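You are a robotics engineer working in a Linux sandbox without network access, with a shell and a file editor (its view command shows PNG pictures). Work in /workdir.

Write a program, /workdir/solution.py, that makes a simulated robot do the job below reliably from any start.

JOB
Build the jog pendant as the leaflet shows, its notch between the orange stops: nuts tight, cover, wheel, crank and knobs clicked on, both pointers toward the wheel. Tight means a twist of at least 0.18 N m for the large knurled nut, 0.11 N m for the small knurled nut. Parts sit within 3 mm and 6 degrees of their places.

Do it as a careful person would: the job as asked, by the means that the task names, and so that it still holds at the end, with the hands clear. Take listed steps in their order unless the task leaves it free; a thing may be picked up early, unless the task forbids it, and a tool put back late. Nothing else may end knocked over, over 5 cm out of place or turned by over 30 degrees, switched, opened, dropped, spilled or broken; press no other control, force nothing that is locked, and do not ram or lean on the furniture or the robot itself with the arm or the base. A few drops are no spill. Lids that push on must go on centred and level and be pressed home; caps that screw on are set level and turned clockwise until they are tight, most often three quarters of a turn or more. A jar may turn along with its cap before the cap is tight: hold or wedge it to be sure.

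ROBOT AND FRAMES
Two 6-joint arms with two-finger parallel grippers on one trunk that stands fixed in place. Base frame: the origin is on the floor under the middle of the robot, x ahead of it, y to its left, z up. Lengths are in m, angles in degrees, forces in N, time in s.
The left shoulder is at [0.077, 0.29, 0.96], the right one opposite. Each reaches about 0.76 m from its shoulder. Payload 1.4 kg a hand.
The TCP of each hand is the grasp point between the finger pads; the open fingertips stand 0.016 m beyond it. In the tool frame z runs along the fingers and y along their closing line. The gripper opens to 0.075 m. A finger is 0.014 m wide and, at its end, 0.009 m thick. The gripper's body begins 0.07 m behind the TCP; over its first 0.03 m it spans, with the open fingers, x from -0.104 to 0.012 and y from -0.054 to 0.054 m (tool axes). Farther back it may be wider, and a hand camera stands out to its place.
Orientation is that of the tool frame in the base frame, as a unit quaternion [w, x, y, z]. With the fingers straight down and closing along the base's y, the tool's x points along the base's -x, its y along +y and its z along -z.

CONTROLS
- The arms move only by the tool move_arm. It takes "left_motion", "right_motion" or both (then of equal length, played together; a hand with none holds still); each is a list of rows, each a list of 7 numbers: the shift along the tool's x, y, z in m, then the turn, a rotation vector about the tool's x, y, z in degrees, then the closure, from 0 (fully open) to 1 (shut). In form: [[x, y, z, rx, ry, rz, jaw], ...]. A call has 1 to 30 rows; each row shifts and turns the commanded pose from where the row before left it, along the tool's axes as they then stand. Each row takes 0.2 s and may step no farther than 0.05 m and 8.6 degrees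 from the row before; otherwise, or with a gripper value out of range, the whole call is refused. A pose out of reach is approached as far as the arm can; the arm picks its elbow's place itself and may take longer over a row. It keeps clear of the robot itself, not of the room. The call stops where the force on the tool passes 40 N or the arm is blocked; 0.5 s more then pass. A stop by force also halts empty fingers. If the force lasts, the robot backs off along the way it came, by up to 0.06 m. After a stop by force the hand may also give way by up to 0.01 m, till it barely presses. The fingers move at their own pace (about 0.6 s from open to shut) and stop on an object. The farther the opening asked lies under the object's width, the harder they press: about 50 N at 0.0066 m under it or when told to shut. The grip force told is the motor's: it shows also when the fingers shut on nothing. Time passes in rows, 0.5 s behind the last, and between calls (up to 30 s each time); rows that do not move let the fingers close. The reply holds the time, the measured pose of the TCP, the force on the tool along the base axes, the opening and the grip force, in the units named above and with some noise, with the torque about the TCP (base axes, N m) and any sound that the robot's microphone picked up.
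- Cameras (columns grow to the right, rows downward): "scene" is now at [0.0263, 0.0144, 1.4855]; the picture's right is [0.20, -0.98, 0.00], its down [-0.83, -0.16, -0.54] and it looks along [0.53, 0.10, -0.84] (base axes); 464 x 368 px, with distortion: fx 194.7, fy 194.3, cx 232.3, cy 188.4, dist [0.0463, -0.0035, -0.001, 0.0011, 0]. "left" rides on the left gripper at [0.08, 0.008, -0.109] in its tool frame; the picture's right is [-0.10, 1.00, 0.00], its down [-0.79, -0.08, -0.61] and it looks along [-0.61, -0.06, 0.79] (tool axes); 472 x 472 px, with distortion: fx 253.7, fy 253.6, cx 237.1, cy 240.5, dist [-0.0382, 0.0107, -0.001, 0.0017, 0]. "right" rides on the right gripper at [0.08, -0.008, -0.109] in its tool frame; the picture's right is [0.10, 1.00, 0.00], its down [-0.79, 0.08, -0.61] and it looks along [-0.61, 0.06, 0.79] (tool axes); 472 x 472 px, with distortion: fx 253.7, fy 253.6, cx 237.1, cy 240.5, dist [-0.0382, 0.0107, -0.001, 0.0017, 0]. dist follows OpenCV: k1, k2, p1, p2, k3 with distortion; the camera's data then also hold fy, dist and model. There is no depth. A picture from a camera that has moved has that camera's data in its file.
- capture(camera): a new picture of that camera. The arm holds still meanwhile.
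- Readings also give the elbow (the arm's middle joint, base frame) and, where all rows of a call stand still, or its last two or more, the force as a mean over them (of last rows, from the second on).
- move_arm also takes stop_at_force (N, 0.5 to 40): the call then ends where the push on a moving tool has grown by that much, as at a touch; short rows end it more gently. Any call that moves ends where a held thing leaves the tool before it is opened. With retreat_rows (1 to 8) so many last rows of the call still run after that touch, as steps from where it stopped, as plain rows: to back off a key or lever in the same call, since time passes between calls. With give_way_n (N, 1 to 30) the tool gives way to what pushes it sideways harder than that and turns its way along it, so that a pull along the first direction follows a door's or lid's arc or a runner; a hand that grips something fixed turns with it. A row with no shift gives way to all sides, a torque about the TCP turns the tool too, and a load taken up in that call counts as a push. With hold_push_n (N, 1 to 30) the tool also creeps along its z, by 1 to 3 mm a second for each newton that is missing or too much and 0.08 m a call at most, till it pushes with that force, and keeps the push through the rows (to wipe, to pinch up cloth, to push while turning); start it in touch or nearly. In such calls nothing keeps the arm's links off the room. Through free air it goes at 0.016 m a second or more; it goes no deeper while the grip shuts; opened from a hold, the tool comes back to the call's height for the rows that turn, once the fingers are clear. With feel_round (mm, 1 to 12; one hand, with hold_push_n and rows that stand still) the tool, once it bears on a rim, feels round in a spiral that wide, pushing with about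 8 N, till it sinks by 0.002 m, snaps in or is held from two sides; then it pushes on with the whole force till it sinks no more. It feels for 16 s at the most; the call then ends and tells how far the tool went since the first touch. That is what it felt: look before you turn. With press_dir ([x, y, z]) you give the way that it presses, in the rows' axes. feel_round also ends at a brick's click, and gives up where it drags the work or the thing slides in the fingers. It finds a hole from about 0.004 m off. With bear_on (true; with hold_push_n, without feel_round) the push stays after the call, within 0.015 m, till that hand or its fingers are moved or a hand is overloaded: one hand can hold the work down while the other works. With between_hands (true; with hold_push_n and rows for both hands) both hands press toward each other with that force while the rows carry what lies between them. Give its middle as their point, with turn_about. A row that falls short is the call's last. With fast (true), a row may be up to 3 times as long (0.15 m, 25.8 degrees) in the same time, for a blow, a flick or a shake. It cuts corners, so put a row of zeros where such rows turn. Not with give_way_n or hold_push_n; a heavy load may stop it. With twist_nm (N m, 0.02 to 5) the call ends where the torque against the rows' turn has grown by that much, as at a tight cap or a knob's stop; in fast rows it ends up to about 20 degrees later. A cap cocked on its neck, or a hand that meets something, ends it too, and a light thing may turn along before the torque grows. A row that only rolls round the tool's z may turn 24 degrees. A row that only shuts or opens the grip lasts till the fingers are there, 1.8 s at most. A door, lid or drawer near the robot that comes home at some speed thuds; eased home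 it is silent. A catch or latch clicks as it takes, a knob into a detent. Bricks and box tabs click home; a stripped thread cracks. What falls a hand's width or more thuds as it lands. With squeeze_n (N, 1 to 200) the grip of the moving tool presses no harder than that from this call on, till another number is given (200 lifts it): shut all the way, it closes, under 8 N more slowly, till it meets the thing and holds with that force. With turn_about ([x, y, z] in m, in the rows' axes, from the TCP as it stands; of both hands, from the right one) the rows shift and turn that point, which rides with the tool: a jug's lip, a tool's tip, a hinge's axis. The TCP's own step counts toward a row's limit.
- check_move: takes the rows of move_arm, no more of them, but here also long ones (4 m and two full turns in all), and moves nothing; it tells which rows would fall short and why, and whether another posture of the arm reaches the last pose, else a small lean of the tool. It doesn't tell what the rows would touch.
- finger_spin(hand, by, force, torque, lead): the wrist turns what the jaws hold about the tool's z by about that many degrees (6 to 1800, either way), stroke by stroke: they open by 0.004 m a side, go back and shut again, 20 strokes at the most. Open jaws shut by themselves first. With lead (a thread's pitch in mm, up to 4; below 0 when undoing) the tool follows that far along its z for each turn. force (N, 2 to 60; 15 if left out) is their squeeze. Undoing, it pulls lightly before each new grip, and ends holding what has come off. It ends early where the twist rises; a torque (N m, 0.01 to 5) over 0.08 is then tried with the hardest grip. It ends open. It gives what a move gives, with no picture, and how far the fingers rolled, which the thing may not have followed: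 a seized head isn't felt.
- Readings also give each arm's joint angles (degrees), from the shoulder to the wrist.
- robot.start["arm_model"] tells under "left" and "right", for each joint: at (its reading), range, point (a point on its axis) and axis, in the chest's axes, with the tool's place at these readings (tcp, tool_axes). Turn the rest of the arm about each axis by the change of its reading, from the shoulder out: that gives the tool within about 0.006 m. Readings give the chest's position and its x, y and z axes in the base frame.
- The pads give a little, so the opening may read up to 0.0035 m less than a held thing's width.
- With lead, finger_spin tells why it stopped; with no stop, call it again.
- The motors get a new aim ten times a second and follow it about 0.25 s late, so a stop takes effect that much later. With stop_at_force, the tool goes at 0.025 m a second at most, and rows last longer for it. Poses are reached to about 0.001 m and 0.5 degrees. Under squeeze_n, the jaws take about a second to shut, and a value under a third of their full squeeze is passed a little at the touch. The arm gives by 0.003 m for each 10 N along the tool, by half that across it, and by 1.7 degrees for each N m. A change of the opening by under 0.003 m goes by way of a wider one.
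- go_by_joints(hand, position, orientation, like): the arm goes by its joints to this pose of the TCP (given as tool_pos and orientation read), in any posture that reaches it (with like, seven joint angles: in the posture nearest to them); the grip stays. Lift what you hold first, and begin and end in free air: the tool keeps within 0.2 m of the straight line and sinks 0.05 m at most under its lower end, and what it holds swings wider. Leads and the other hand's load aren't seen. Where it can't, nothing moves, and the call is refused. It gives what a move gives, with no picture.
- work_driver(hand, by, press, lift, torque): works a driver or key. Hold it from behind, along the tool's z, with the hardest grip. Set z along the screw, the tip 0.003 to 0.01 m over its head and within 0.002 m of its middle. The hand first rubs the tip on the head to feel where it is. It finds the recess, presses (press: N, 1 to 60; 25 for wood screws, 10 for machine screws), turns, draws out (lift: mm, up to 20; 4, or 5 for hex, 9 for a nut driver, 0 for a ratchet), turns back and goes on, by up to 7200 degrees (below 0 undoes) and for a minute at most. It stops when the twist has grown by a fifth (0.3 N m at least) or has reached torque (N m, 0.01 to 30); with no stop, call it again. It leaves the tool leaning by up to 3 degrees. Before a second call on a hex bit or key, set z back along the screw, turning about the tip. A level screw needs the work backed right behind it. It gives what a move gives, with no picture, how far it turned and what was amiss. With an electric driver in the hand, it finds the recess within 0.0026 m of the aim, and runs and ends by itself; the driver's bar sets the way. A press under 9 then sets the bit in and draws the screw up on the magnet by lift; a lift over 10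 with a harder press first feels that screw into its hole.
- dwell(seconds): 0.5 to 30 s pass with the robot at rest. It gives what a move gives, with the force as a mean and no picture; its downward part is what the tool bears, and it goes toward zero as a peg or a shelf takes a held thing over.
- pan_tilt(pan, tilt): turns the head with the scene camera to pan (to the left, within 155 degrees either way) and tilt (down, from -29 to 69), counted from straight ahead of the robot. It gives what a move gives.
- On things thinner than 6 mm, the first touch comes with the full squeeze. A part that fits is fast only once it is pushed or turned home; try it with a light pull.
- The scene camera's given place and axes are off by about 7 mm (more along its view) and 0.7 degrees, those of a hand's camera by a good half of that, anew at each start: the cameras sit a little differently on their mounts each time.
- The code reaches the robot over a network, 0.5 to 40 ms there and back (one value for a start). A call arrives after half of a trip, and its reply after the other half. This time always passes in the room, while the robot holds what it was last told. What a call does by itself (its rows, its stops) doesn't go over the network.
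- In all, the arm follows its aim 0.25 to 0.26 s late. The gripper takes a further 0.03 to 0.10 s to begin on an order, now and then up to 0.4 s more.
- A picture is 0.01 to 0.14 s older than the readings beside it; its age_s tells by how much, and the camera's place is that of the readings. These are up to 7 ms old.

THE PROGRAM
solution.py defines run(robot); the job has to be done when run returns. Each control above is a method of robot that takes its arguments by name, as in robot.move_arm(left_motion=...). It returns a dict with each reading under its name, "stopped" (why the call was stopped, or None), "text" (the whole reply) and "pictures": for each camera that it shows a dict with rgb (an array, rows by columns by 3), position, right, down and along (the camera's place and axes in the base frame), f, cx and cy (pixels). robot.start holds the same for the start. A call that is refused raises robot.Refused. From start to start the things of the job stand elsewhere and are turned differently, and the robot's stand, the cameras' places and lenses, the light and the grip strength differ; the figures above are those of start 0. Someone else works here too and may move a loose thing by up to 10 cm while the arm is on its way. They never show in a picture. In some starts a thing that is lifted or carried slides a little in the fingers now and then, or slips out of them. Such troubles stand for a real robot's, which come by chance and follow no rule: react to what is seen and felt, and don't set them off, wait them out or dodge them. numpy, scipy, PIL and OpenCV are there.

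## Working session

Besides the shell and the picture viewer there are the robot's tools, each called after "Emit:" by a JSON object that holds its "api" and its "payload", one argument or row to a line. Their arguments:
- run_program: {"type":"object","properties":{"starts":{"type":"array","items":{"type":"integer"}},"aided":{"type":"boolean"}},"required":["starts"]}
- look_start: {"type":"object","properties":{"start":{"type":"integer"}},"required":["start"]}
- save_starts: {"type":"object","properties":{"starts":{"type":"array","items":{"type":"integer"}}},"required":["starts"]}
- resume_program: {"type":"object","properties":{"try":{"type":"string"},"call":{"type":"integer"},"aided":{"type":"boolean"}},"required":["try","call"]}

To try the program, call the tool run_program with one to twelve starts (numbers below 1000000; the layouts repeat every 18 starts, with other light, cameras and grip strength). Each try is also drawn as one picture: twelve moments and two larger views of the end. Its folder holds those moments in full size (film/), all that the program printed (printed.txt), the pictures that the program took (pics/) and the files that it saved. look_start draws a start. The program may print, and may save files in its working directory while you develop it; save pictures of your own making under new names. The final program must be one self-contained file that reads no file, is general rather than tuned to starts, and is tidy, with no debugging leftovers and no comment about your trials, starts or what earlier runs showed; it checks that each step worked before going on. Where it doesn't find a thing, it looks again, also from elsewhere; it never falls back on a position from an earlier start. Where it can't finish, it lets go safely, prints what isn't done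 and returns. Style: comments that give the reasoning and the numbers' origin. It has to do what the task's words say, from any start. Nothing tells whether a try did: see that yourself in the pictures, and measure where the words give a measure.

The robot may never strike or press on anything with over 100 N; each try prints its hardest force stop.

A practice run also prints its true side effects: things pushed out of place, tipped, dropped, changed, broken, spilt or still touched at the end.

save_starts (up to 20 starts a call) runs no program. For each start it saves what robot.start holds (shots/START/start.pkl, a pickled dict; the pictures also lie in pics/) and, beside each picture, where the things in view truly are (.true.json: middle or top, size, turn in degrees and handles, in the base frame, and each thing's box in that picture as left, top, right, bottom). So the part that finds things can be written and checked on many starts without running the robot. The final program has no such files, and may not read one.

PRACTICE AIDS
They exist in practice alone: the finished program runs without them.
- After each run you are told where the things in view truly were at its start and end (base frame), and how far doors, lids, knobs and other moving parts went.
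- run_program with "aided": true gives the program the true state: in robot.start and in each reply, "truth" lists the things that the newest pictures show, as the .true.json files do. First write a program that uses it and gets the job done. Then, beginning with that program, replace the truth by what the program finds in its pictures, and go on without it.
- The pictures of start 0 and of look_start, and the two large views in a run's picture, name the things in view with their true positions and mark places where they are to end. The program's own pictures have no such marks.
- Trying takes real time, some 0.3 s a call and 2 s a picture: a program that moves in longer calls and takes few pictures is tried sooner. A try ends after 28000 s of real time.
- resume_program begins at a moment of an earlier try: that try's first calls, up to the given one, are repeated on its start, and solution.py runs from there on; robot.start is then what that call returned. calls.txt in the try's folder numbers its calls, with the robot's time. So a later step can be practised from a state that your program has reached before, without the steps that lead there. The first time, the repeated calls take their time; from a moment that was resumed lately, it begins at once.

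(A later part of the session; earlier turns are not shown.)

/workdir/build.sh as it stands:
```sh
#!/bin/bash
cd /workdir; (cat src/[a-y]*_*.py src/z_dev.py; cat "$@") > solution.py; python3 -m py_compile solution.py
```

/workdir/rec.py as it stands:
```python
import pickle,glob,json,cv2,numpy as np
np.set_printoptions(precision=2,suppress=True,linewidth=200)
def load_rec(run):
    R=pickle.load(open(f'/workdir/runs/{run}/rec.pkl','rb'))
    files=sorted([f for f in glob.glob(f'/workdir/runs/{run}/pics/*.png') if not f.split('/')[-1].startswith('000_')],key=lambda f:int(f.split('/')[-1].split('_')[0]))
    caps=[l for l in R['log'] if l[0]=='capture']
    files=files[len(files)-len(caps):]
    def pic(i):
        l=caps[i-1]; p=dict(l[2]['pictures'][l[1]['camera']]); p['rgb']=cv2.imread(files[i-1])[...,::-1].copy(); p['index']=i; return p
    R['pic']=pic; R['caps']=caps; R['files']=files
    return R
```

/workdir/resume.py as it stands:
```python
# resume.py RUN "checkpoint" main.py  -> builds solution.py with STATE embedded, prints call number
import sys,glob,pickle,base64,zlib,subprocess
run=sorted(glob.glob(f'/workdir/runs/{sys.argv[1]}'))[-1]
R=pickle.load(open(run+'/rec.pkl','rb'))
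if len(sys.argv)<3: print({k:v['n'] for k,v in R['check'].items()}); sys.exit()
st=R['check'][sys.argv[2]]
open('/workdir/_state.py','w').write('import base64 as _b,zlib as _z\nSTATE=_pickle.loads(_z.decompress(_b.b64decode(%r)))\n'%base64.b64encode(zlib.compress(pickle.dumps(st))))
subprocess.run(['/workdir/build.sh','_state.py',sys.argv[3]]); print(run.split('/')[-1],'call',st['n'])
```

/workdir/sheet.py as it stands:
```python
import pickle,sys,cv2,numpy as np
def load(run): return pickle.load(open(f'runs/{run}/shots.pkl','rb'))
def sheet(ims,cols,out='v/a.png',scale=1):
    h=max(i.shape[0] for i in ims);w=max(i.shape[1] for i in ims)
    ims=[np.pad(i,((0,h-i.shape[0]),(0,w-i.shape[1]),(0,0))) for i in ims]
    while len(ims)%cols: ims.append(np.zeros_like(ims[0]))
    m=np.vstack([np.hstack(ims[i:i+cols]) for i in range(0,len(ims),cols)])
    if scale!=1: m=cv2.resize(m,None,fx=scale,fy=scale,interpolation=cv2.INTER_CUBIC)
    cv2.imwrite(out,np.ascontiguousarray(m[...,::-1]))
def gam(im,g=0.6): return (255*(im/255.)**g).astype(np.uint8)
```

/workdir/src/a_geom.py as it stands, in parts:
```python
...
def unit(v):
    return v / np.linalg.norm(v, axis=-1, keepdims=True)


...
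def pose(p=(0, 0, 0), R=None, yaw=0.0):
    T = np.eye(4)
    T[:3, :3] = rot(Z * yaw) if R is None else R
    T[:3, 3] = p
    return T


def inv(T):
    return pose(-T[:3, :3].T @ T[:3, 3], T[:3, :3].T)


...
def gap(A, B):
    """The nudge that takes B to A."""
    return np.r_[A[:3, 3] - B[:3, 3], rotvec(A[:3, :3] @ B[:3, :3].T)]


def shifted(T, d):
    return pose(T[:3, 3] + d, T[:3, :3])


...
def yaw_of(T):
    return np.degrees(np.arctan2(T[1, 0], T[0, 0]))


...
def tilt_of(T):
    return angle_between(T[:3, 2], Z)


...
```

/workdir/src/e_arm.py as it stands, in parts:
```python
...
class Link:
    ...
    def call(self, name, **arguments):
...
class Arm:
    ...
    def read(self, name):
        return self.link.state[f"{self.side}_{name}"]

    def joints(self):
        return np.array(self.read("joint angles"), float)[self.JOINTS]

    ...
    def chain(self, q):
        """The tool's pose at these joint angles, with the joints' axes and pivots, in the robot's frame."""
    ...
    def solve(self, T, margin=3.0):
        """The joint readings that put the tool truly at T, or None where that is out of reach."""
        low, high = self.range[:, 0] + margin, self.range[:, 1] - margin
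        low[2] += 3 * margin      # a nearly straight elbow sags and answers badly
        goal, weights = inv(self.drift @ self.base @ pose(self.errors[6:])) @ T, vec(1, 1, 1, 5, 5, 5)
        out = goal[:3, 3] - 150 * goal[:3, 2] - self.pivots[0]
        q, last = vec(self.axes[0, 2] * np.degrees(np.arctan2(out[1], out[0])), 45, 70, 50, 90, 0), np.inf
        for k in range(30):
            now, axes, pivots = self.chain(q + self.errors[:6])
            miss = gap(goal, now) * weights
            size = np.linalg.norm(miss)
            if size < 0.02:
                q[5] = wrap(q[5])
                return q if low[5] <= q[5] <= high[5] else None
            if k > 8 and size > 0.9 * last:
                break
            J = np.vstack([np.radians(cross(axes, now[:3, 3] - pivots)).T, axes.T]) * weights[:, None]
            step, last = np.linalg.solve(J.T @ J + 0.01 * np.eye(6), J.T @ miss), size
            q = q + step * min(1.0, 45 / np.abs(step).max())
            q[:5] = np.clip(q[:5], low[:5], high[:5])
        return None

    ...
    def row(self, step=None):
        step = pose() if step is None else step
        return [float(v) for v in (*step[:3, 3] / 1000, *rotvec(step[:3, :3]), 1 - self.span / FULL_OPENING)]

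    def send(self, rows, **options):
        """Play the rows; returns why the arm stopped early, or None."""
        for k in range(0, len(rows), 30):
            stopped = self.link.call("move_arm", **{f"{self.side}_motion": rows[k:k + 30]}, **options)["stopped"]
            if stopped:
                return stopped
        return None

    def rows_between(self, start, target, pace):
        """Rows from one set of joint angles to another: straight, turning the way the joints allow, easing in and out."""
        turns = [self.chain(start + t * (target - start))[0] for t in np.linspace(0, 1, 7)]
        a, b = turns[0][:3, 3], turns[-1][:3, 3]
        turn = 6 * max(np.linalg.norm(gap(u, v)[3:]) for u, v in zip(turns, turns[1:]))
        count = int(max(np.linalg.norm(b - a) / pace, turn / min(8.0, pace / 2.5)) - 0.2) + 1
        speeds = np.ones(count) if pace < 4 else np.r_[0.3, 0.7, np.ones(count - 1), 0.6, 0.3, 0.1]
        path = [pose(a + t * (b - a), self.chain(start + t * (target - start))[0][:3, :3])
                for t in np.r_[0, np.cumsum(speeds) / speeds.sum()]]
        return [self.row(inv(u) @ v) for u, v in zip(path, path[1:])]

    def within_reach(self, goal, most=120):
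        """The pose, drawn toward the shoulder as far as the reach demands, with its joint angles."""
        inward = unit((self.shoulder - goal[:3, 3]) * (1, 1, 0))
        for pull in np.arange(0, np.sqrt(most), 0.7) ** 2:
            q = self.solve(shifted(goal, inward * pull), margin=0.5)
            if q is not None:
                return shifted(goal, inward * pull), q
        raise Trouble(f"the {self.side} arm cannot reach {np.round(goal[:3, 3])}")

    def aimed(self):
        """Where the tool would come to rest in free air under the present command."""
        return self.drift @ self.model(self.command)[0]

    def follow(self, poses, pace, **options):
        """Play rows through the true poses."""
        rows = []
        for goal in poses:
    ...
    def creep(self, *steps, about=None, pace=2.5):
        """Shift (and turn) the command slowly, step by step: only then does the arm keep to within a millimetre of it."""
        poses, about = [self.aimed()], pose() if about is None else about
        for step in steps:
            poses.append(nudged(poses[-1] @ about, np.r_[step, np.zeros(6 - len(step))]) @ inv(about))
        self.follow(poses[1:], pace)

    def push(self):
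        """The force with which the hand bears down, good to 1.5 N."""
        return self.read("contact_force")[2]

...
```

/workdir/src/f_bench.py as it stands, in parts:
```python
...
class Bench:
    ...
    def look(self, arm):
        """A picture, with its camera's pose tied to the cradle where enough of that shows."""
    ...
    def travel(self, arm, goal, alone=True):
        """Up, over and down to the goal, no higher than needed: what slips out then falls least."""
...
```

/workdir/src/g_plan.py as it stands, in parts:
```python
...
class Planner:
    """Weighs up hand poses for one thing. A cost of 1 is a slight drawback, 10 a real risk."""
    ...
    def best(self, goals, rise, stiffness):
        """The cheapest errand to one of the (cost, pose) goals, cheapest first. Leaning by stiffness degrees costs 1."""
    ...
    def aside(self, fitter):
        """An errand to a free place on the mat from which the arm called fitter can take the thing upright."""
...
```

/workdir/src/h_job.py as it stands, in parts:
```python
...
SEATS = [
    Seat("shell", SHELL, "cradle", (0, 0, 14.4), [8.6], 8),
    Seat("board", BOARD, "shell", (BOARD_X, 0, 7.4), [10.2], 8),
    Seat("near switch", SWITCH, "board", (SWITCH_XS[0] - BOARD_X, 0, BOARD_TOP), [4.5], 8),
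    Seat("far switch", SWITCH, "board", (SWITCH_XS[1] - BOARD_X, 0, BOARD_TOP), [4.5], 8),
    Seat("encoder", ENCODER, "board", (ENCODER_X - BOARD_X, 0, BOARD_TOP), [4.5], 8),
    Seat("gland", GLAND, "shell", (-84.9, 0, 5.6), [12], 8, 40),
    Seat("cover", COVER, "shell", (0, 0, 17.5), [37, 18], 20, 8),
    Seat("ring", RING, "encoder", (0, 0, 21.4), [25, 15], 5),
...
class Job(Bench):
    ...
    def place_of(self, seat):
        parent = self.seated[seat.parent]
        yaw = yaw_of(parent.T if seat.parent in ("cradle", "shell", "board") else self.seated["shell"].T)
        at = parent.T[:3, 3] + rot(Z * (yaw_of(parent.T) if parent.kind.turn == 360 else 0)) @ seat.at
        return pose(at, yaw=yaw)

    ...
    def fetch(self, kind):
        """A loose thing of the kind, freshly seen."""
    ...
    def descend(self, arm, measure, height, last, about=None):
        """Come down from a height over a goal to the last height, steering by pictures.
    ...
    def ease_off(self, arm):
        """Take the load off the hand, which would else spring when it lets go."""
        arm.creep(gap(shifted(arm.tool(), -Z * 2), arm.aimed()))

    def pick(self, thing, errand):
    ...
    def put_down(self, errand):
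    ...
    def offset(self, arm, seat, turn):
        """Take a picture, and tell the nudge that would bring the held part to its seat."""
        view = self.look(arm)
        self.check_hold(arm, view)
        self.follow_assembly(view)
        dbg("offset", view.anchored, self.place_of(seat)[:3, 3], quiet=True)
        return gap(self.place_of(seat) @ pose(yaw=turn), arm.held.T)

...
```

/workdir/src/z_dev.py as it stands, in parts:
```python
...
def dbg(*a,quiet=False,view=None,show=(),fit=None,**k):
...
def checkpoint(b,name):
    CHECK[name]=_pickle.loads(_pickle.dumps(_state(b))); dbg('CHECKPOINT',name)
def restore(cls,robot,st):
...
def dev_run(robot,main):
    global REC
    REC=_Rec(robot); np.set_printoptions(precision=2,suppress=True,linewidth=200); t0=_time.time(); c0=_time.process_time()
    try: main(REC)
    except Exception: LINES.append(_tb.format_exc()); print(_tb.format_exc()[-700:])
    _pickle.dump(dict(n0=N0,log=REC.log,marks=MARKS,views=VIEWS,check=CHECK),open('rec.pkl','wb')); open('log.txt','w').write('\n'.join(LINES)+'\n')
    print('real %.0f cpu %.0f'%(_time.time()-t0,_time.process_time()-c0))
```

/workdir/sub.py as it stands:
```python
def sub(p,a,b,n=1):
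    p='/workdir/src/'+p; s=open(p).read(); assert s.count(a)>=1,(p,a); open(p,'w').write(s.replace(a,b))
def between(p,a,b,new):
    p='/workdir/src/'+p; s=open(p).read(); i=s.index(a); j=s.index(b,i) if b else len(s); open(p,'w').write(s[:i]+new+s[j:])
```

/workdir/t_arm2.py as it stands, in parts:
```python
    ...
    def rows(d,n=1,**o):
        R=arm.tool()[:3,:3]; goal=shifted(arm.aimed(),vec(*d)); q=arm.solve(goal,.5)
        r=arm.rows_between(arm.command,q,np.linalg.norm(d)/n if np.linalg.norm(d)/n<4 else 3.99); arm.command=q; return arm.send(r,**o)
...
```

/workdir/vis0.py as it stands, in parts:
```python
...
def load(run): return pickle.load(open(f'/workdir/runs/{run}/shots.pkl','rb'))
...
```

```bash
cd /workdir && cat src/d_view.py src/df_find.py
```

```text
# ---------------------------------------------------------------------------
# Pictures, and fitting shapes to their edges.
# ---------------------------------------------------------------------------

# Ranges of log brightness, greenness and warmth against the mat's, which takes out light and colour cast.
COLOURS = {
    "mat": ((-0.7, 0.4), (-0.035, 0.05), (-0.08, 0.08)),
    "black": ((-9, -0.65), (-0.2, -0.05), (-0.2, 0.15)),
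    "slate": ((-0.75, -0.25), (-0.16, -0.07), (-0.06, 0.03)),
    "grey": ((-0.7, 0.0), (-0.16, -0.07), (-0.06, 0.03)),
    "metal": ((-0.75, 9), (-0.18, -0.07), (-0.1, 0.16)),
    "mirror": ((-2.2, 9), (-0.18, -0.07), (-0.1, 0.18)),
    "pale": ((0.05, 9), (-0.18, -0.05), (-0.4, 0.2)),
    "green": ((-9, -0.2), (0.12, 9), (-0.6, 0.1)),
    "navy": ((-9, -0.35), (-0.2, 0.05), (-9, -0.35)),
    "blue": ((-0.45, 0.4), (-0.2, 0.1), (-9, -0.45)),
    "brass": ((-1.2, 9), (-0.06, 0.2), (0.25, 1.1)),
    "orange": ((-1.2, 0.4), (-0.35, 0.05), (0.9, 9)),
    "red": ((-9, 0.2), (-9, -0.22), (0.3, 9)),
}
COLOUR_SOFTNESS = (0.2, 0.03, 0.08)


def distinctness(slope, level):
    """Relative contrast, saturating, so that faint edges on black count and glints do not dominate."""
    contrast = np.maximum(slope - 1.2, 0) / (level + 25)     # 1.2 grey levels a pixel is grain
    return contrast / (contrast + 0.08)


def sample(image, uv):
    return cv2.remap(image, np.float32(uv), None, cv2.INTER_LINEAR, borderMode=cv2.BORDER_REPLICATE)


class View:
    """A hand camera's picture, with the best known pose of the camera and of the gripper before it."""

    def __init__(self, picture, cam, gripper):
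        self.f = vec(picture["f"], picture.get("fy", picture["f"]))
        self.centre = vec(picture["cx"], picture["cy"])
        self.dist = vec(*picture.get("dist", [0] * 5))
        self.image = cv2.GaussianBlur(picture["rgb"].astype(np.float32), (0, 0), 0.6)
        self.size = vec(*self.image.shape[1::-1])
        self.cam = cam
        self.gripper = gripper      # (shape, pose in the camera's frame), the two fingers first
        self.colours = {}

    @property
    def eye(self):
        return self.cam[:3, 3]

    def pixels(self, points):
        p = (points - self.eye) @ self.cam[:3, :3]
        depth = np.maximum(p[..., 2], 1.0)
        x, y = p[..., 0] / depth, p[..., 1] / depth
        r2 = np.minimum(x * x + y * y, 4.0)
        k1, k2, p1, p2, k3 = self.dist
        gain = 1 + r2 * (k1 + r2 * (k2 + r2 * k3))
        return self.centre + self.f * np.stack([x * gain + 2 * p1 * x * y + p2 * (r2 + 2 * x * x),
                                                y * gain + 2 * p2 * x * y + p1 * (r2 + 2 * y * y)], -1)

    def rays(self, uv):
        flat = cv2.undistortPoints(np.float64((uv - self.centre) / self.f)[:, None], np.eye(3), self.dist)[:, 0]
        return np.c_[flat, np.ones(len(flat))] @ self.cam[:3, :3].T

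    def clear(self):
        """1 where the gripper leaves the view free."""
        clear = np.ones(self.image.shape[:2], np.float32)
        for shape, T in self.gripper:
            for corners in shape.hulls:
                outline = cv2.convexHull(self.pixels(apply(self.cam @ T, corners)).astype(np.int32))
                cv2.fillConvexPoly(clear, outline, 0)
        return cv2.erode(clear, np.ones((7, 7)))

    def tone(self):
        """Each pixel's log brightness, greenness and warmth, less the mat's."""
        r, g, b = np.moveaxis(np.log(self.image + 4), -1, 0)
        tone = np.stack([np.log(self.image.mean(axis=-1) + 1), g - (r + b) / 2, r - b], -1)
        # The fingers are a known grey, which tells roughly how the mat must look; then the mat tells it itself.
        backs = [apply(self.cam @ T, [(5.8, side * (0.5 - z / 6), z) for z in range(-45, -10, 3)])
                 for side, (_, T) in zip((-1, 1), self.gripper)]
        mat = np.median(sample(tone, self.pixels(np.array(backs))).reshape(-1, 3), axis=0) + (1.1, 0.08, -0.04)
        pixels = tone[::3, ::3][self.clear[::3, ::3] > 0]
        for window in ((0.7, 0.045, 0.09), (0.5, 0.03, 0.04)):
            near = (np.abs(pixels - mat) < window).all(axis=1)
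            if near.sum() > 300:
                mat = np.median(pixels[near], axis=0)
        return tone - np.float32(mat)

    def colour(self, name):
        """How well each pixel fits the named colour (0 to 1)."""
        if name not in self.colours:
            low, high = np.float32(COLOURS[name]).T
            if self.eye[2] < 185:       # this close, the hand shades what lies between the fingers
                low[0] -= 0.8
            outside = np.maximum(np.maximum(low - self.tone, self.tone - high), 0) / np.float32(COLOUR_SOFTNESS)
            self.colours[name] = np.clip(1 - outside, 0, 1).prod(axis=-1)
        return self.colours[name]

    def edge_maps(self):
        """For each of eight directions, how distinct an edge runs within about a pixel."""
        gx, gy = (cv2.Sobel(self.image, cv2.CV_32F, *d) / 8 for d in ((1, 0), (0, 1)))
        xx, xy, yy = (gx * gx).sum(2), (gx * gy).sum(2), (gy * gy).sum(2)
        strength = distinctness(np.sqrt(xx + yy), self.image.mean(axis=2))
        maps = []
        for angle in np.arange(8) * np.pi / 8:
            c, s = float(np.cos(angle)), float(np.sin(angle))
            aligned = (c * c * xx + 2 * c * s * xy + s * s * yy) / (xx + yy + 1e-6)
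            maps.append(cv2.blur(strength * np.square(np.square(aligned)), (3, 3)))
        return np.array(maps)

    def sees(self, points, bodies=(), own=(), gripper=True):
        """Which points are in the picture and hidden by neither gripper, bodies nor their own shapes."""
        uv = self.pixels(points)
        seen = ((uv > 3) & (uv < self.size - 4)).all(axis=1)
        if not seen.any():
            return seen
        # The gripper is grown a little, since an edge next to its outline is blurred into that.
        screens = [(s, T, -0.08) for s, T in own] + [(s, T, -0.25) for s, T in bodies]
        if gripper and not sample(self.clear, uv[None, seen]).all():
            screens += [(s, self.cam @ T, 0.8) for s, T in self.gripper]
        for shape, T, grow in screens:
            seen[seen] = ~shape.hides((points[seen] - T[:3, 3]) @ T[:3, :3], (self.eye - T[:3, 3]) @ T[:3, :3], grow)
        return seen

    def edges(self, own, bodies=(), gripper=True):
        """The visible edge points of the (shape, pose) pairs in own, their pixels and normals."""
        points, tangents = [], []
        for shape, T in own:
            p, t = shape.edges_from((self.eye - T[:3, 3]) @ T[:3, :3])
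            points.append(apply(T, p))
            tangents.append(t @ T[:3, :3].T)
        points, tangents = np.vstack(points), np.vstack(tangents)
        side_on = np.abs((tangents * unit(points - self.eye)).sum(axis=1)) < 0.98
        keep = side_on & self.sees(points, bodies, own, gripper)
        points, tangents = points[keep], tangents[keep]
        uv = self.pixels(points)
        along = unit(self.pixels(points + 0.1 * tangents) - uv + 1e-12)
        return points, uv, along[:, ::-1] * (-1, 1)

    def steps(self, uv, normals, reach):
        """Where the picture has a step along each normal, and how distinct it is (0 to 1)."""
        offsets = np.arange(-reach - 1, reach + 1.01, 0.5)
        across = uv[:, None] + offsets[None, :, None] * normals[:, None]
        left, middle, right = (sample(self.image, across + k * (normals[:, ::-1] * (1, -1))[:, None])
                               for k in (-1.2, 0, 1.2))
        profile = (left + middle + right) / 3
        slope = np.linalg.norm(profile[:, 2:] - profile[:, :-2], axis=2)
        a, b, c = slope[:, :-2], slope[:, 1:-1], slope[:, 2:]
        peak = (b >= a) & (b > c)
        at = offsets[2:-2] + 0.25 * peak * (a - c) / np.minimum(a - 2 * b + c, -1e-6)
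        askew = np.linalg.norm(right - left, axis=2)[:, 2:-2] / 2.4 / (b + 1e-6)     # the step runs another way
        return at, peak * distinctness(b, profile[:, 2:-2].mean(axis=2)) / (1 + (askew / 0.5) ** 4)


def spread(*sd, axes=None):
    """The information matrix of a pose with these standard deviations along and about the axes."""
    R = np.kron(np.eye(2), np.eye(3) if axes is None else axes[:3, :3])
    return R @ np.diag(1 / np.square(sd)) @ R.T


class Fit:
    """A fitted pose T, the share of its edges that were found, and the pictures' information on it."""

    def __init__(self, T, support=0.0, count=0, information=np.zeros((6, 6))):
        self.T, self.support, self.count, self.information = T, support, count, information
        self.quality = 0.0


SLACK = 2.0     # pixels by which two pictures may disagree, since the arm's pose is only known to a millimetre or two


def fit_edges(views, members, T, prior, bodies=(), reach=4.0, mean=None, gripper=True):
    """Move the rigid group of (shape, pose in the group) from T until its edges lie on the pictures'.

    Each edge point is drawn to the steps near it, within a range that shrinks from reach to a pixel.
    The prior (an information matrix) ties the pose to mean, which is T unless given. The pose is that
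    in the first view; the others may shift by their slack.
    """
    mean, slips = T if mean is None else mean, np.zeros((len(views), 2))
    for search in [reach / 2 ** k for k in range(4) if reach / 2 ** k > 3] + [3.0]:
        tracks = []
        for k, view in enumerate(views):
            points, uv, normals = view.edges([(s, T @ M) for s, M in members], bodies, gripper)
            if len(points) >= 6:
                pull = np.column_stack([((view.pixels(points + 0.01 * e) - uv) * normals).sum(1) / 0.01
                                        for e in (X, Y, Z)])
                tracks.append((k, apply(inv(T), points), uv + slips[k], normals, pull,
                               *view.steps(uv + slips[k], normals, search)))
        if not tracks:
            return Fit(T)
        for sigma in np.geomspace(search / 2, max(0.7, search / 4), 5):
            H, g, found, slip_steps = np.zeros((6, 6)), np.zeros(6), [], []
            for k, local, uv, normals, pull, at, strength in tracks:
                points = apply(T, local)
                off = at - ((views[k].pixels(points) + slips[k] - uv) * normals).sum(1)[:, None]
                share = strength * np.exp(-0.5 * (off / sigma) ** 2)
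                total = share.sum(1)
                found.append(total / (total + 0.25))
                # Neighbouring points err together, so each counts for 2 px rather than its own 0.4.
                J = np.c_[pull, np.radians(cross(points - T[:3, 3], pull)), normals]
                A, b = (J.T * found[-1]) @ J, J.T @ (found[-1] * (share * off).sum(1) / (total + 1e-9))
                stiffness = 1 / SLACK ** 2 if k else 1e6
                give = np.linalg.inv(A[6:, 6:] + stiffness * np.eye(2))
                slip_steps.append((k, give @ (b[6:] - stiffness * slips[k]), give @ A[6:, :6]))
                H += A[:6, :6] - A[:6, 6:] @ slip_steps[-1][2]
                g += b[:6] - A[:6, 6:] @ slip_steps[-1][1]
            step = np.linalg.solve(H + prior, g - prior @ gap(T, mean))
            T = nudged(T, step)
            for k, own, coupled in slip_steps:
                slips[k] += own - coupled @ step
    found = np.concatenate(found)
    fit = Fit(T, found.sum() / (len(found) + 4), len(found), H)
    fit.slip = np.square(slips / SLACK).sum()
    return fit


# ---------------------------------------------------------------------------
# Finding things by colour and outline.
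# ---------------------------------------------------------------------------

def slide(layers, which, uv, shifts):
    """The mean of layers[which] at the pixels uv, for each of the pixel shifts."""
    at = np.round(uv[:, None] + shifts).astype(int)
    return layers[which[:, None], at[..., 1].clip(0, layers.shape[1] - 1),
                  at[..., 0].clip(0, layers.shape[2] - 1)].mean(axis=0)


def colour_scores(view, own, bodies=(), shifts=np.zeros((1, 2))):
    """How well the paints of the (shape, pose) pairs agree with the picture: each group has to."""
    groups = [(colour, apply(T, spots)) for shape, T in own for colour, spots in shape.paints]
    if not groups:
        return np.ones(len(shifts))
    spots, logs = np.vstack([spots for _, spots in groups]), []
    uv, seen = view.pixels(spots), view.sees(spots, bodies, own)
    group = np.repeat(np.arange(len(groups)), [len(spots) for _, spots in groups])
    for k in np.unique(group[seen]):
        mine = uv[seen & (group == k)]
        logs.append(np.log(0.1 + 0.9 * slide(view.colour(groups[k][0])[None], np.zeros(len(mine), int), mine, shifts)))
    return np.exp(np.mean(logs, axis=0)) if logs else np.full(len(shifts), 0.6)


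def best_matches(views, members, poses, reach, bodies=(), gripper=True, axes=np.eye(3)):
    """The poses, each slid along the first two axes by up to reach mm to where it matches best; best first."""
    pixel = np.linalg.norm(poses[0][:3, 3] - views[0].eye) / views[0].f[0]
    count = int(np.clip(reach / pixel / 1.3, 2, 20))
    moves = np.mgrid[-count:count + 1, -count:count + 1].reshape(2, -1).T * reach / count @ axes[:3, :2].T
    matches = []
    for T in poses:
        own, total = [(s, T @ M) for s, M in members], np.zeros(len(moves))
        for view in views:
            points, uv, normals = view.edges(own, bodies, gripper)
            if len(uv) >= 10:
                every, middle = len(uv) // 130 + 1, points.mean(axis=0)
                directions = np.round(np.arctan2(normals[:, 1], normals[:, 0]) / (np.pi / 8)).astype(int) % 8
                shifts = view.pixels(middle + moves) - view.pixels(middle)
                scores = slide(view.edge_maps, directions[::every], uv[::every], shifts)
                scores = scores * np.sqrt(colour_scores(view, own, bodies, shifts)) * len(uv) / (len(uv) + 4)
                if view is not views[0]:
                    scores = cv2.dilate(scores.reshape(2 * count + 1, -1), np.ones((3, 3))).ravel()
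                total += scores
        matches.append((total.max(), shifted(T, moves[total.argmax()])))
    return [T for _, T in sorted(matches, key=lambda m: -m[0])]


def locate(views, shape, poses, prior, reach, bodies=(), tries=3, mean=None, search=4.0, riders=()):
    """The best fit of a shape, and the riders fixed to it, near one of the poses; with its quality (0 to about 0.7)."""
    best, members = Fit(poses[0]), [(shape, pose()), *riders]
    for T in best_matches(views, members, poses, reach, bodies)[:tries]:
        fit = fit_edges(views, members, T, prior, bodies, search, mean)
        if fit.count:
            own = [(s, fit.T @ M) for s, M in members]
            colours = np.mean([colour_scores(view, own, bodies)[0] for view in views])
            fit.quality = fit.support * np.sqrt(colours) - 0.01 * fit.slip
        if fit.quality > best.quality:
            best = fit
    return best


def find_cradle(view):
    """The cradle's fit, found by its four orange stops, whose spread in the picture tells the distance."""
    orange, best = (view.colour("orange") * view.clear > 0.7).astype(np.uint8), Fit(pose())
    count, clusters = cv2.connectedComponents(cv2.dilate(orange, np.ones((35, 35))))
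    for k in range(1, count):
        uv = np.argwhere((clusters == k) & (orange > 0))[:, ::-1]
        if len(uv) < 60:
            continue
        rays = view.rays(uv)
        rays /= np.maximum(-rays[:, 2:], 0.1)
        spreads, axes = np.linalg.eigh(np.cov(rays[:, :2].T))
        yaw = np.degrees(np.arctan2(axes[1, 0], axes[0, 0]))
        # The stops' middle lies 71 mm from the cradle's and 20 mm up; they spread by 30 mm across.
        poses = [pose(view.eye + rays.mean(axis=0) * 30 * scale / np.sqrt(spreads[1]), yaw=yaw + flip + turn)
                 @ pose((71, 0, -20))
                 for flip in (0, 180) for turn in (-6, -3, 0, 3, 6) for scale in (0.9, 0.95, 1, 1.05, 1.1)]
        fit = locate([view], CRADLE.shape, poses, spread(20, 20, 20, 5, 5, 5), 12, tries=5, search=10)
        best = max(best, fit, key=lambda fit: fit.quality)
    return best


class Plan:
    """The colours of several views, laid out as seen from above on level planes."""

    CELL = 2.5

    def __init__(self, views, low, high):
        self.views, self.layers = views, {}
        self.grid = np.stack(np.meshgrid(*[np.arange(a, b, self.CELL) for a, b in zip(low, high)], indexing="ij"), -1)
        self.region = np.ones(self.grid.shape[:2], bool)      # where proposals are made

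    def mat_region(self):
        """The cells of the mat that shows round the origin, with the things on it filled in."""
        def disc(radius):
            return cv2.getStructuringElement(cv2.MORPH_ELLIPSE, (2 * int(radius / self.CELL) + 1,) * 2)
        mat = cv2.morphologyEx(np.uint8(self.layer("mat", 0) > 0.6), cv2.MORPH_OPEN, disc(5))
        mat = cv2.morphologyEx(np.pad(mat, 30), cv2.MORPH_CLOSE, disc(60))[30:-30, 30:-30]
        outline = max(cv2.findContours(mat.copy(), cv2.RETR_EXTERNAL, cv2.CHAIN_APPROX_SIMPLE)[0], key=cv2.contourArea)
        return cv2.drawContours(np.zeros_like(mat), [outline], 0, 1, -1) > 0

    def layer(self, colour, z):
        z = 3 * round(z / 3)
        if z not in self.layers:
            points = np.dstack([self.grid, np.full(self.grid.shape[:2], z)])
            self.layers[z] = []
            for view in self.views:
                uv, ray = np.float32(view.pixels(points)), points - view.eye
                weight = cv2.remap(view.clear, uv, None, cv2.INTER_NEAREST) * (ray @ view.cam[:3, 2] > 20)
                # Near views from straight above count most: less is hidden in them.
                weight *= (ray[..., 2] / np.square(ray).sum(axis=2) * 300) ** 4
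                self.layers[z].append((view, uv, weight))
        if (colour, z) not in self.layers:
            total = sum(w * cv2.remap(v.colour(colour), uv, None, cv2.INTER_LINEAR) for v, uv, w in self.layers[z])
            self.layers[colour, z] = np.float32((total + 2e-4) / (sum(w for _, _, w in self.layers[z]) + 1e-3))
        return self.layers[colour, z]

    def mean_over(self, colour, spots):
        """For each cell, the mean match of the colour at the spots, counted from that cell."""
        total = np.zeros(self.grid.shape[:2], np.float32)
        for x, y, z in spots:
            move = np.float32([[1, 0, -round(y / self.CELL)], [0, 1, -round(x / self.CELL)]])
            total += cv2.warpAffine(self.layer(colour, z), move, total.shape[::-1], flags=cv2.INTER_NEAREST)
        return total / len(spots)

    def proposals(self, kind, count):
        """Up to count poses where the colours suggest such a thing in one of its stances."""
        best, which, poses = np.zeros(self.grid.shape[:2]), np.zeros(self.grid.shape[:2], int), []
        for stance in kind.stances:
            turn = kind.turn if tilt_of(stance) < 1 else 360 if tilt_of(stance) < 179 else kind.turn
            for yaw in np.arange(0, max(turn, 1), 7.5 if kind.radius > 50 else 22.5):
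                T = pose(yaw=yaw) @ stance
                groups = [self.mean_over(colour, apply(T, spots)) for colour, spots in kind.shape.paints]
                colour, spots = kind.shape.paints[0]
                halo = halo_of(apply(T, kind.shape.corners), apply(T, spots)[:, 2].mean())
                score = np.prod(np.array(groups) + 0.05, axis=0) ** (1 / len(groups))
                score *= 1 - 0.8 * self.mean_over(colour, halo)
                which[score > best] = len(poses)
                best = np.maximum(best, score)
                poses.append(T)
        found, best = [], best * self.region
        top = best.max()
        while len(found) < count and best.max() > max(0.25, 0.5 * top):
            cell = np.unravel_index(best.argmax(), best.shape)
            found.append(shifted(poses[which[cell]], np.r_[self.grid[cell], 0]))
            best[np.linalg.norm(self.grid - self.grid[cell], axis=2) < min(kind.radius, 25) + 3] = 0
        return found


def halo_of(corners, z, count=20):
    """Points at height z that run 5 mm outside the outline of the corners as seen from above."""
    outline = corners[ConvexHull(corners[:, :2]).vertices, :2]
    outline = np.vstack([outline, outline[:1]])
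    run = np.r_[0, np.cumsum(np.linalg.norm(np.diff(outline, axis=0), axis=1))]
    at = (np.arange(count) + 0.5) / count * run[-1]
    here, ahead = (np.column_stack([np.interp(at + d, run, c) for c in outline.T]) for d in (0, 0.1))
    return np.c_[here + 5 * unit(ahead - here)[:, ::-1] * (1, -1), np.full(count, z)]


class Thing:
    """A thing on the bench: its pose, how uncertain that is, and where it is in the job."""

    def __init__(self, kind, T, covariance=None, quality=0.0):
        self.kind, self.T, self.quality = kind, T, quality
        self.covariance = np.linalg.inv(FLAT) if covariance is None else covariance
        self.fixed = False      # part of the assembly

    @property
    def body(self):
        return self.kind.shape, self.T

    @property
    def middle(self):
        return apply(self.T, self.kind.middle)

    @property
    def corners(self):
        return apply(self.T, self.kind.shape.corners)

    def clashes(self, other):
        """Whether the two would have to be inside each other."""
        for a, b in ((self, other), (other, self)):
            points = np.vstack([a.middle] + [apply(a.T, spots) for _, spots in a.kind.shape.paints])
            planes = b.kind.envelope
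            depth = -(apply(inv(b.T), points) @ planes[:, :3].T + planes[:, 3]).max(axis=1)
            if depth[0] > 0.5 or (depth > -1).mean() > 0.4:
                return True
        return False


FLAT = spread(5, 5, 1.2, 0.4, 0.4, 6)       # a thing that stands on the mat
PROPPED = spread(5, 5, 5, 8, 8, 6)          # a thing that lies on another


def on_mat(kind, T):
    return shifted(T, -Z * apply(T, kind.shape.corners)[:, 2].min())


def turned(kind, T, axis_angle):
    """T turned about the thing's middle."""
    middle = apply(T, kind.middle)
    return pose(middle, rot(axis_angle)) @ shifted(T, -middle)


def examine(views, kind, guess, bodies=(), reach=12.0):
    """The Thing of this kind that the views show near the guess: on the mat, or else propped up."""
    if kind.turn == 0 and tilt_of(guess) < 45:
        yaws = [0]
    elif kind.radius > 50:
        yaws = [flip + d for flip in range(0, kind.turn, 180) for d in (-4, 0, 4)]
    else:
        yaws = np.arange(0, kind.turn or 360, 15)
    prior = FLAT
    fit = locate(views, kind.shape, [on_mat(kind, turned(kind, guess, Z * yaw)) for yaw in yaws], prior, reach, bodies)
    if kind.may_lean and fit.quality > 0.15:
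        base = fit.T if fit.quality > 0.3 else guess
        poses = [shifted(on_mat(kind, base), Z * z) for z in (8, 14)]
        poses += [on_mat(kind, turned(kind, base, rot(Z * way) @ X * tilt))
                  for tilt in (10, 20, 30) for way in range(0, 360, 45 if tilt < 15 else 30)]
        propped = locate(views, kind.shape, poses, PROPPED, reach, bodies, tries=5)
        if propped.quality > fit.quality + 0.015 and apply(propped.T, kind.shape.corners)[:, 2].min() > -5:
            fit, prior = propped, PROPPED
    thing = Thing(kind, fit.T, np.linalg.inv(prior + fit.information / 4), fit.quality)
    # A real thing has some mat round it, unlike its drawing on the leaflet or a patch of a larger thing.
    halo, shows = halo_of(thing.corners, 0), []
    for view in views:
        seen = view.sees(halo, bodies, [thing.body])
        shows += list(sample(view.colour("mat"), view.pixels(halo)[None])[0, seen])
    thing.quality *= min(1.0, 0.6 + (np.sum(shows) + 1) / (len(shows) + 2))
    return thing


def best_views(views, kind, T, bodies, count, least=0.45):
    """The views that show most of the thing, and at least that share of it; the nearest first."""
    spots = apply(T, np.vstack([spots for _, spots in kind.shape.paints] + [kind.shape.points[::7]]))
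    shares, distances = np.array([(v.sees(spots, bodies).mean(), np.linalg.norm(v.eye - T[:3, 3])) for v in views]).T
    worth = shares ** 3 / distances * (shares >= least) * (distances < 400)
    return [views[k] for k in np.argsort(worth)[::-1][:count] if worth[k] > max(worth) / 3]


def identify(plan, wanted, known):
    """The things of the wanted kinds (a kind is listed once for each) that the plan's views show."""
    found, wanted, candidates = [], list(wanted), []

    def judge(kind, T):
        bodies = [thing.body for thing in known + found]
        views = best_views(plan.views, kind, T, bodies, 2)
        return examine(views, kind, T, bodies) if views else Thing(kind, T)

    for kind in dict.fromkeys(wanted):
        for T in plan.proposals(kind, wanted.count(kind) + 3):
            if not any(map(Thing(kind, T).clashes, known)):
                candidates.append(judge(kind, T))
    while candidates:
        thing = max(candidates, key=lambda thing: thing.quality)
        candidates.remove(thing)
        if thing.quality > 0.36 and thing.kind in wanted and not any(map(thing.clashes, known + found)):
            wanted.remove(thing.kind)
            found.append(thing)
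    return found
```

```bash
cd /workdir && cat dev.py | head -60; cat show.py | head -40; python3 - <<'E'
from dev import *
R=load_rec('017_start13')
for i in range(165,175):
    l=R['log'][i]
    if l[0]=='capture': print(i,'capture'); continue
    r=l[2]; print(i,len(l[1].get('left_motion',[])),r['left_joint angles'],r['left_tool_pos'],[x for x in r['text'].split('\n') if 'reach' in x or 'stop' in x])
print(R['log'][0][2]['arm_model']['left']['range'])
E
```

```text
from rec import *
from sheet import sheet,gam
import glob as _g
for f in sorted(_g.glob('/workdir/src/[a-y]*_*.py')): exec(open(f).read())
NAMES={'back shell':SHELL,'circuit board':BOARD,'rotary switch':SWITCH,'round encoder':ENCODER,'cable gland':GLAND,'front cover':COVER,'scale ring':RING,'small knurled nut':SMALL_NUT,'large knurled nut':LARGE_NUT,'hand wheel':WHEEL,'selector knob':KNOB,'crank handle':CRANK,'board rest':REST,'ring peg':PEG,'crank block':BLOCK,'assembly cradle':CRADLE}
def truth_T(t,C=np.eye(4)):
    k=NAMES[t['name']]; T=pose(np.array(t['centre'])*1000,yaw=t['yaw']+90)
    c=k.shape.corners; T=T@pose(-(c.min(0)*[1,1,0]+c.max(0))/2)
    return inv(C)@T
def draw(v,items,scale=2,g=0.6,bodies=()):
    im=cv2.resize(gam(v.rgb,g),None,fx=scale,fy=scale,interpolation=cv2.INTER_CUBIC)
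    for it in items:
        _,uv,_=v.edges([it[:2]],bodies)
        for u in uv: cv2.circle(im,tuple(np.round(((u+.5)*scale-.5)*8).astype(int)),5,it[2] if len(it)>2 else (255,0,255),-1,cv2.LINE_AA,3)
    return im[::-1,::-1]
def mkview(R,m,C):
    p=R['pic'](m[1]); v=View(p,inv(C)@m[2],[(s,inv(m[3])@T) for s,T in fingers_at(m[4])+[(PALM,pose())]]); v.rgb=p['rgb']; v.hand=m[5]; return v
def dbg(*a,**k): pass
KN={k.name:k for k in LOOSE_KINDS+[CRADLE]}
def getview(R,i):
    d=R['views'][i]; p=R['pic'](i); v=View(p,d['cam'],list(zip([FINGERS[-1],FINGERS[1],PALM],d['gripper']))); v.rgb=p['rgb']; v.index=i
    v.things=[(KN[n].shape,T) for n,T in d['things']]; v.named=d['things']; return v
def show(run,ids,cols=3,crop=None,scale=1,edges=True,g=0.6):
    R=load_rec(run) if isinstance(run,str) else run; ims=[]
    for i in ids:
        if i in R['views']:
            v=getview(R,i); im=cv2.resize(gam(v.rgb,g),None,fx=scale,fy=scale,interpolation=cv2.INTER_CUBIC)
            for k,it in enumerate(v.things if edges else []):
                _,uv,_=v.edges([it],v.things[:k]+v.things[k+1:])
                for u in uv: cv2.circle(im,tuple(np.round(((u+.5)*scale-.5)*8).astype(int)),4,(255,0,255) if k else (0,200,255),-1,cv2.LINE_AA,3)
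        else: im=cv2.resize(gam(R['pic'](i)['rgb'],g),None,fx=scale,fy=scale,interpolation=cv2.INTER_CUBIC)
        if crop: im=im[int(crop[1]*scale):int(crop[3]*scale),int(crop[0]*scale):int(crop[2]*scale)]
        im=np.ascontiguousarray(im[::-1,::-1]); cv2.putText(im,str(i),(4,16),0,.55,(255,255,0),2); ims.append(im)
    sheet(ims,min(cols,len(ims)))
from dev import *
import sys
# show.py run mode ids..   mode: f full, c crop x3 near fingers, m medium; append n = no edges
run,mode=sys.argv[1:3]; ids=[int(x) for x in sys.argv[3:]]
run=sorted(_r.split('/')[-1] for _r in glob.glob(f'/workdir/runs/{run}'))[-1]
o=dict(f=dict(cols=3),s=dict(cols=4,scale=.75),c=dict(cols=3,crop=(155,130,320,290),scale=3),m=dict(cols=2,crop=(95,40,380,300),scale=2.4),t=dict(cols=4,crop=(175,150,300,275),scale=3))[mode[0]]
show(run,ids,edges='n' not in mode,**o)
165 capture
166 5 [35.3, 52.1, 0.0, 63.4, 62.2, 90.1, 36.9] [0.4115, 0.0186, 0.8289] []
167 12 [24.8, 66.9, 0.0, 26.7, 75.0, 83.7, -31.4] [0.5368, 0.0848, 0.8641] []
168 capture
169 13 [23.7, 69.1, 0.0, 22.4, 76.4, 88.0, -5.4] [0.5359, 0.088, 0.8629] ["left hand out of reach, approached as far as the arm can: row 6 (row 6: the arm can't take that pose from this posture; short by 0.004 m and 7.0 degrees)"]
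170 10 [21.4, 64.7, 0.0, 30.4, 71.9, 95.0, 34.4] [0.5475, 0.0979, 0.8673] []
171 capture
172 1 [21.2, 64.6, 0.0, 29.9, 72.5, 95.1, 34.6] [0.5469, 0.0994, 0.8705] []
173 17 [22.1, 71.1, 0.0, 20.4, 76.4, 94.3, 18.5] [0.5469, 0.1003, 0.8546] ["left hand out of reach, approached as far as the arm can: row 4 (row 4: the arm can't take that pose from this posture; short by 0.002 m and 4.0 degrees)"]
174 14 [23.6, 74.5, 0.0, 23.3, 76.0, 92.9, -1.5] [0.529, 0.1055, 0.813] ["left hand out of reach, approached as far as the arm can: row 5 (row 5: the arm can't take that pose from this posture; short by 0.004 m and 7.0 degrees)", 'stops so far: 1, the hardest at 40 N', 'stopped in row 6 (left hand): the force on the tool passed its limit at 40 N (the readings are from after the stop); the commanded pose is now the measured one']
[[-148.0, 173.0], [-88.0, 118.0], [0.0, 0.0], [2.0, 175.0], [-88.0, 88.0], [2.0, 178.0], [-118.0, 118.0]]
```

```bash
cd /workdir && python3 - <<'E'
from dev import *
import glob
mn=[]
for run in sorted(glob.glob('runs/01[3-7]*')):
    R=load_rec(run.split('/')[-1])
    e=[(l[2][h+'_joint angles'][3]) for l in R['log'] if 'left_joint angles' in l[2] for h in('left','right')]
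    print(run,min(e),[ (i,x[:110],l[2]['left_joint angles'][3],l[2]['right_joint angles'][3]) for i,l in enumerate(R['log']) for x in l[2].get('text','').split('\n') if 'reach' in x][:2])
print(R['log'][0][2]['arm_model']['left'])
E
python3 resume.py 017_start5
```

```text
runs/013_start1 19.2 [(207, "left hand out of reach, approached as far as the arm can: row 3 (row 3: the arm can't take that pose from this", 19.7, 121.7)]
runs/013_start5 26.6 []
runs/013_start7 15.8 [(52, "right hand out of reach, approached as far as the arm can: row 6 (row 6: the arm can't take that pose from thi", 123.1, 18.5)]
runs/014_start5 50.2 []
runs/015_start1 27.9 []
runs/015_start13 31.0 []
runs/015_start5 17.8 []
runs/016_start1 30.5 []
runs/016_start5 50.1 []
runs/017_start1 15.2 [(266, "left hand out of reach, approached as far as the arm can: row 3 (row 3: the arm can't take that pose from this", 16.9, 121.9), (267, "left hand out of reach, approached as far as the arm can: row 4 (row 4: the arm can't take that pose from this", 15.2, 121.9)]
runs/017_start13 20.4 [(169, "left hand out of reach, approached as far as the arm can: row 6 (row 6: the arm can't take that pose from this", 22.4, 122.4), (173, "left hand out of reach, approached as far as the arm can: row 4 (row 4: the arm can't take that pose from this", 20.4, 122.4)]
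runs/017_start5 17.4 [(202, "left hand out of reach, approached as far as the arm can: row 5 (row 5: the arm can't take that pose from this", 17.4, 121.1)]
{'at': [15.36, 12.42, 0.0, 89.71, 78.01, 89.65, 15.4], 'range': [[-148.0, 173.0], [-88.0, 118.0], [0.0, 0.0], [2.0, 175.0], [-88.0, 88.0], [2.0, 178.0], [-118.0, 118.0]], 'point': [[0.06, 0.3, -0.0409], [0.0793, 0.2947, 0.0], [0.0793, 0.2947, 0.0], [0.134, 0.2796, 0.2578], [0.3772, 0.2128, 0.265], [0.4151, 0.2024, 0.1909], [0.3769, 0.2127, 0.1557]], 'axis': [[0.0, 0.0, -1.0], [0.2649, 0.9643, 0.0], [0.0, 0.0, 0.0], [0.2649, 0.9643, 0.0], [0.2649, 0.9643, 0.0], [0.9643, -0.2649, -0.0025], [0.004, 0.0052, 1.0]], 'slides': [False, False, False, False, False, False, False], 'tcp': [0.3323, 0.212, 0.0249], 'tool_axes': [[-1.0, -0.0006, 0.004], [-0.0007, 1.0, -0.0052], [-0.004, -0.0052, -1.0]]}
{'survey': 67, 'shell over 0': 102, 'shell in': 105, 'shell': 109, 'board over 0': 148, 'board in': 151, 'board': 155, 'near switch over 0': 191, 'near switch in': 194, 'near switch': 198, 'far switch over 0': 231, 'far switch in': 237, 'far switch': 241, 'encoder over 0': 287, 'encoder in': 290, 'encoder': 294, 'gland over 0': 335, 'gland over 1': 351, 'gland in': 354, 'gland': 358, 'cover over 0': 399, 'cover in': 405, 'cover': 409, 'ring over 0': 464, 'ring in': 467, 'ring': 471}
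```

```bash
cd /workdir && ls start0/pics shots | head -20; ls v | head -30; python3 - <<'E'
import json,glob
d=json.load(open(sorted(glob.glob('/workdir/shots/0/pics/*scene*.true.json')+glob.glob('/workdir/shots/0/*scene*.true.json'))[0]))
for t in (d if isinstance(d,list) else d['things']): print({k:v for k,v in t.items() if k!='box'})
E
```

```text
shots:
0
1
10
11
12
13
14
15
16
17
2
3
4
5
6
7
8
9

a.png
b.png
m0.png
m1.png
o1.txt
o2.txt
{'name': 'back shell', 'centre': [0.497, 0.197, 0.749], 'size': [0.058, 0.156, 0.018], 'yaw': -94.0, 'tilt': 0, 'foot_top_z': [0.74, 0.758]}
{'name': 'circuit board', 'centre': [0.616, 0.274, 0.749], 'size': [0.049, 0.132, 0.018], 'yaw': 23.0, 'tilt': 0, 'foot_top_z': [0.74, 0.757]}
{'name': 'round encoder', 'centre': [0.598, 0.035, 0.763], 'size': [0.036, 0.035, 0.046], 'yaw': -24.0, 'tilt': 0, 'foot_top_z': [0.74, 0.786]}
{'name': 'rotary switch', 'centre': [0.663, 0.052, 0.76], 'size': [0.02, 0.02, 0.04], 'yaw': -23.0, 'tilt': 0, 'foot_top_z': [0.74, 0.78]}
{'name': 'rotary switch', 'centre': [0.478, 0.364, 0.76], 'size': [0.02, 0.02, 0.04], 'yaw': -60.0, 'tilt': 0, 'foot_top_z': [0.74, 0.78]}
{'name': 'cable gland', 'centre': [0.423, 0.379, 0.747], 'size': [0.019, 0.036, 0.014], 'yaw': 69.0, 'tilt': 0, 'foot_top_z': [0.74, 0.753]}
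{'name': 'scale ring', 'centre': [0.393, -0.11, 0.745], 'size': [0.055, 0.055, 0.006], 'yaw': -97.0, 'tilt': 5, 'foot_top_z': [0.739, 0.752]}
{'name': 'front cover', 'centre': [0.448, -0.022, 0.746], 'size': [0.058, 0.156, 0.013], 'yaw': -87.0, 'tilt': 0, 'foot_top_z': [0.74, 0.753]}
{'name': 'large knurled nut', 'centre': [0.429, -0.113, 0.748], 'size': [0.027, 0.025, 0.008], 'yaw': 62.0, 'tilt': 19, 'foot_top_z': [0.738, 0.757]}
{'name': 'hand wheel', 'centre': [0.513, -0.101, 0.747], 'size': [0.046, 0.046, 0.014], 'yaw': -82.0, 'tilt': 0, 'foot_top_z': [0.74, 0.754]}
{'name': 'small knurled nut', 'centre': [0.462, -0.16, 0.744], 'size': [0.024, 0.022, 0.008], 'yaw': -20.0, 'tilt': 0, 'foot_top_z': [0.74, 0.748]}
{'name': 'small knurled nut', 'centre': [0.533, -0.179, 0.744], 'size': [0.024, 0.022, 0.008], 'yaw': -121.0, 'tilt': 0, 'foot_top_z': [0.74, 0.748]}
{'name': 'selector knob', 'centre': [0.561, -0.014, 0.748], 'size': [0.021, 0.02, 0.016], 'yaw': -85.0, 'tilt': 0, 'foot_top_z': [0.74, 0.755]}
{'name': 'selector knob', 'centre': [0.661, 0.006, 0.748], 'size': [0.021, 0.02, 0.016], 'yaw': -90.0, 'tilt': 0, 'foot_top_z': [0.74, 0.755]}
{'name': 'assembly cradle', 'centre': [0.45, 0.08, 0.752], 'size': [0.1, 0.19, 0.023], 'yaw': -90.0, 'tilt': 0, 'foot_top_z': [0.74, 0.763]}
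{'name': 'handwheel pendant', 'centre': [0.46, -0.668, 1.022], 'size': [0.073, 0.201, 0.03], 'yaw': -94.0, 'tilt': 45, 'foot_top_z': [0.939, 1.105]}
```

```bash
cd /workdir && python3 - <<'E'
from sub import *
sub('e_arm.py',"low[2] += 3 * margin      # a nearly straight elbow sags and answers badly","low[2] += 17 + margin     # a nearly straight elbow sags and answers badly")
between('e_arm.py','    def send(','    def within_reach(','''    def send(self, rows, **options):
        """Play the rows; returns why the arm stopped early, or None."""
        for k in range(0, len(rows), 30):
            reply = self.link.call("move_arm", **{f"{self.side}_motion": rows[k:k + 30]}, **options)
            if reply["stopped"]:
                self.command = self.joints()
                return reply["stopped"]
            if "out of reach" in reply["text"]:
                self.settle()
                return "out of reach"
        return None

    def settle(self):
        """Command the pose that is read, so that it is known again what the rows count from."""
        self.command = self.joints()
        self.link.call("go_by_joints", hand=self.side, position=list(self.read("tool_pos")),
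                       orientation=list(self.read("orientation")), like=list(self.read("joint angles")))

    def rows_between(self, start, target, pace):
        """Rows from one set of joint angles to another: straight, turning the way the joints allow, easing in and out."""
        turns = [self.chain(start + t * (target - start))[0] for t in np.linspace(0, 1, 7)]
        a, b = turns[0][:3, 3], turns[-1][:3, 3]
        turn = 6 * max(np.linalg.norm(gap(u, v)[3:]) for u, v in zip(turns, turns[1:]))
        count = int(max(np.linalg.norm(b - a) / pace, turn / min(8.0, pace / 2.5)) - 0.2) + 1
        speeds = np.ones(count) if pace < 4 else np.r_[0.3, 0.7, np.ones(count - 1), 0.6, 0.3, 0.1]
        path = []
        for t in np.r_[0, np.cumsum(speeds) / speeds.sum()]:
            T, p = self.chain(start + t * (target - start))[0], a + t * (b - a)
            # The fingers stand 45 mm off the wrist's axis, so a turn on the spot can take the wrist out of reach.
            straight, by_joints = ((point - self.pivots[0]) * (1, 1, 0) for point in (p, T[:3, 3]))
            excess = max(0.0, np.linalg.norm(straight) - np.linalg.norm(by_joints)) * (turn > 10)
            path.append(pose(p - excess * unit(straight), T[:3, :3]))
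        return [self.row(inv(u) @ v) for u, v in zip(path, path[1:])]

''')
sub('e_arm.py','''        if stopped:
            self.command = self.joints()
            raise Trouble''','''        if stopped:
            raise Trouble''')
sub('h_job.py','(0, 0, 17.5), [37, 18]','(0, 0, 18.3), [36, 17]')
sub('h_job.py','(-84.9, 0, 5.6)','(-85.8, 0, 5.8)')
E
cat > t_nut.py <<'E'
def tr(b,tag):
    for t in b.link.state.get('truth',[]):
        if 'nut' in t['name'] or 'ring' in t['name']: dbg('  truth',tag,t['name'],np.array(t['centre'])*1000,t['yaw'],t['tilt'],{k:v for k,v in t.items() if k not in('name','centre','size','yaw','tilt','foot_top_z','box')})
def main(robot):
    b=restore(Job,robot,STATE)
    seat=SEATS[8]
    thing=b.fetch(seat.kind)
    for k in range(3):
        planner,place=Planner(b,thing),b.place_of(seat)
        goals=[(0,place@pose(yaw=yaw)) for yaw in range(0,360,15)]
        errand=planner.best(goals,31,15)
        dbg('errand',errand and (errand.arm.side,errand.cost,180-tilt_of(errand.grasp)))
        if errand is None or errand.cost>8 or tilt_of(errand.grasp)<175:
            d=planner.aside(b.arms[0]); b.pick(thing,d); b.put_down(d); thing=b.fetch(seat.kind); continue
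        break
    b.pick(thing,errand); arm=errand.arm
    turn=yaw_of(inv(place)@errand.goal)
    b.travel(arm,shifted(errand.goal,Z*31)@inv(arm.hold))
    miss=b.descend(arm,lambda:b.offset(arm,seat,turn),31,22,arm.hold)
    miss=b.descend(arm,lambda:b.offset(arm,seat,turn),22,12,arm.hold)
    checkpoint(b,'over')
    for k in range(5):
        arm.creep(-Z*4,pace=1); miss=b.offset(arm,seat,turn); dbg('low',miss,arm.push()); tr(b,k)
    checkpoint(b,'on')
    b.ease_off(arm)
    for k in range(3):
        r=b.link.call('finger_spin',hand=arm.side,by=720,force=15,torque=0.15,lead=0.1)
        print(r['text'][-500:])
        arm.held=None
        v=b.look(arm); dbg('spun',view=v); tr(b,'spin')
def run(robot): dev_run(robot,main)
E
python3 resume.py 017_start5 ring t_nut.py
```

```text
017_start5 call 471
```

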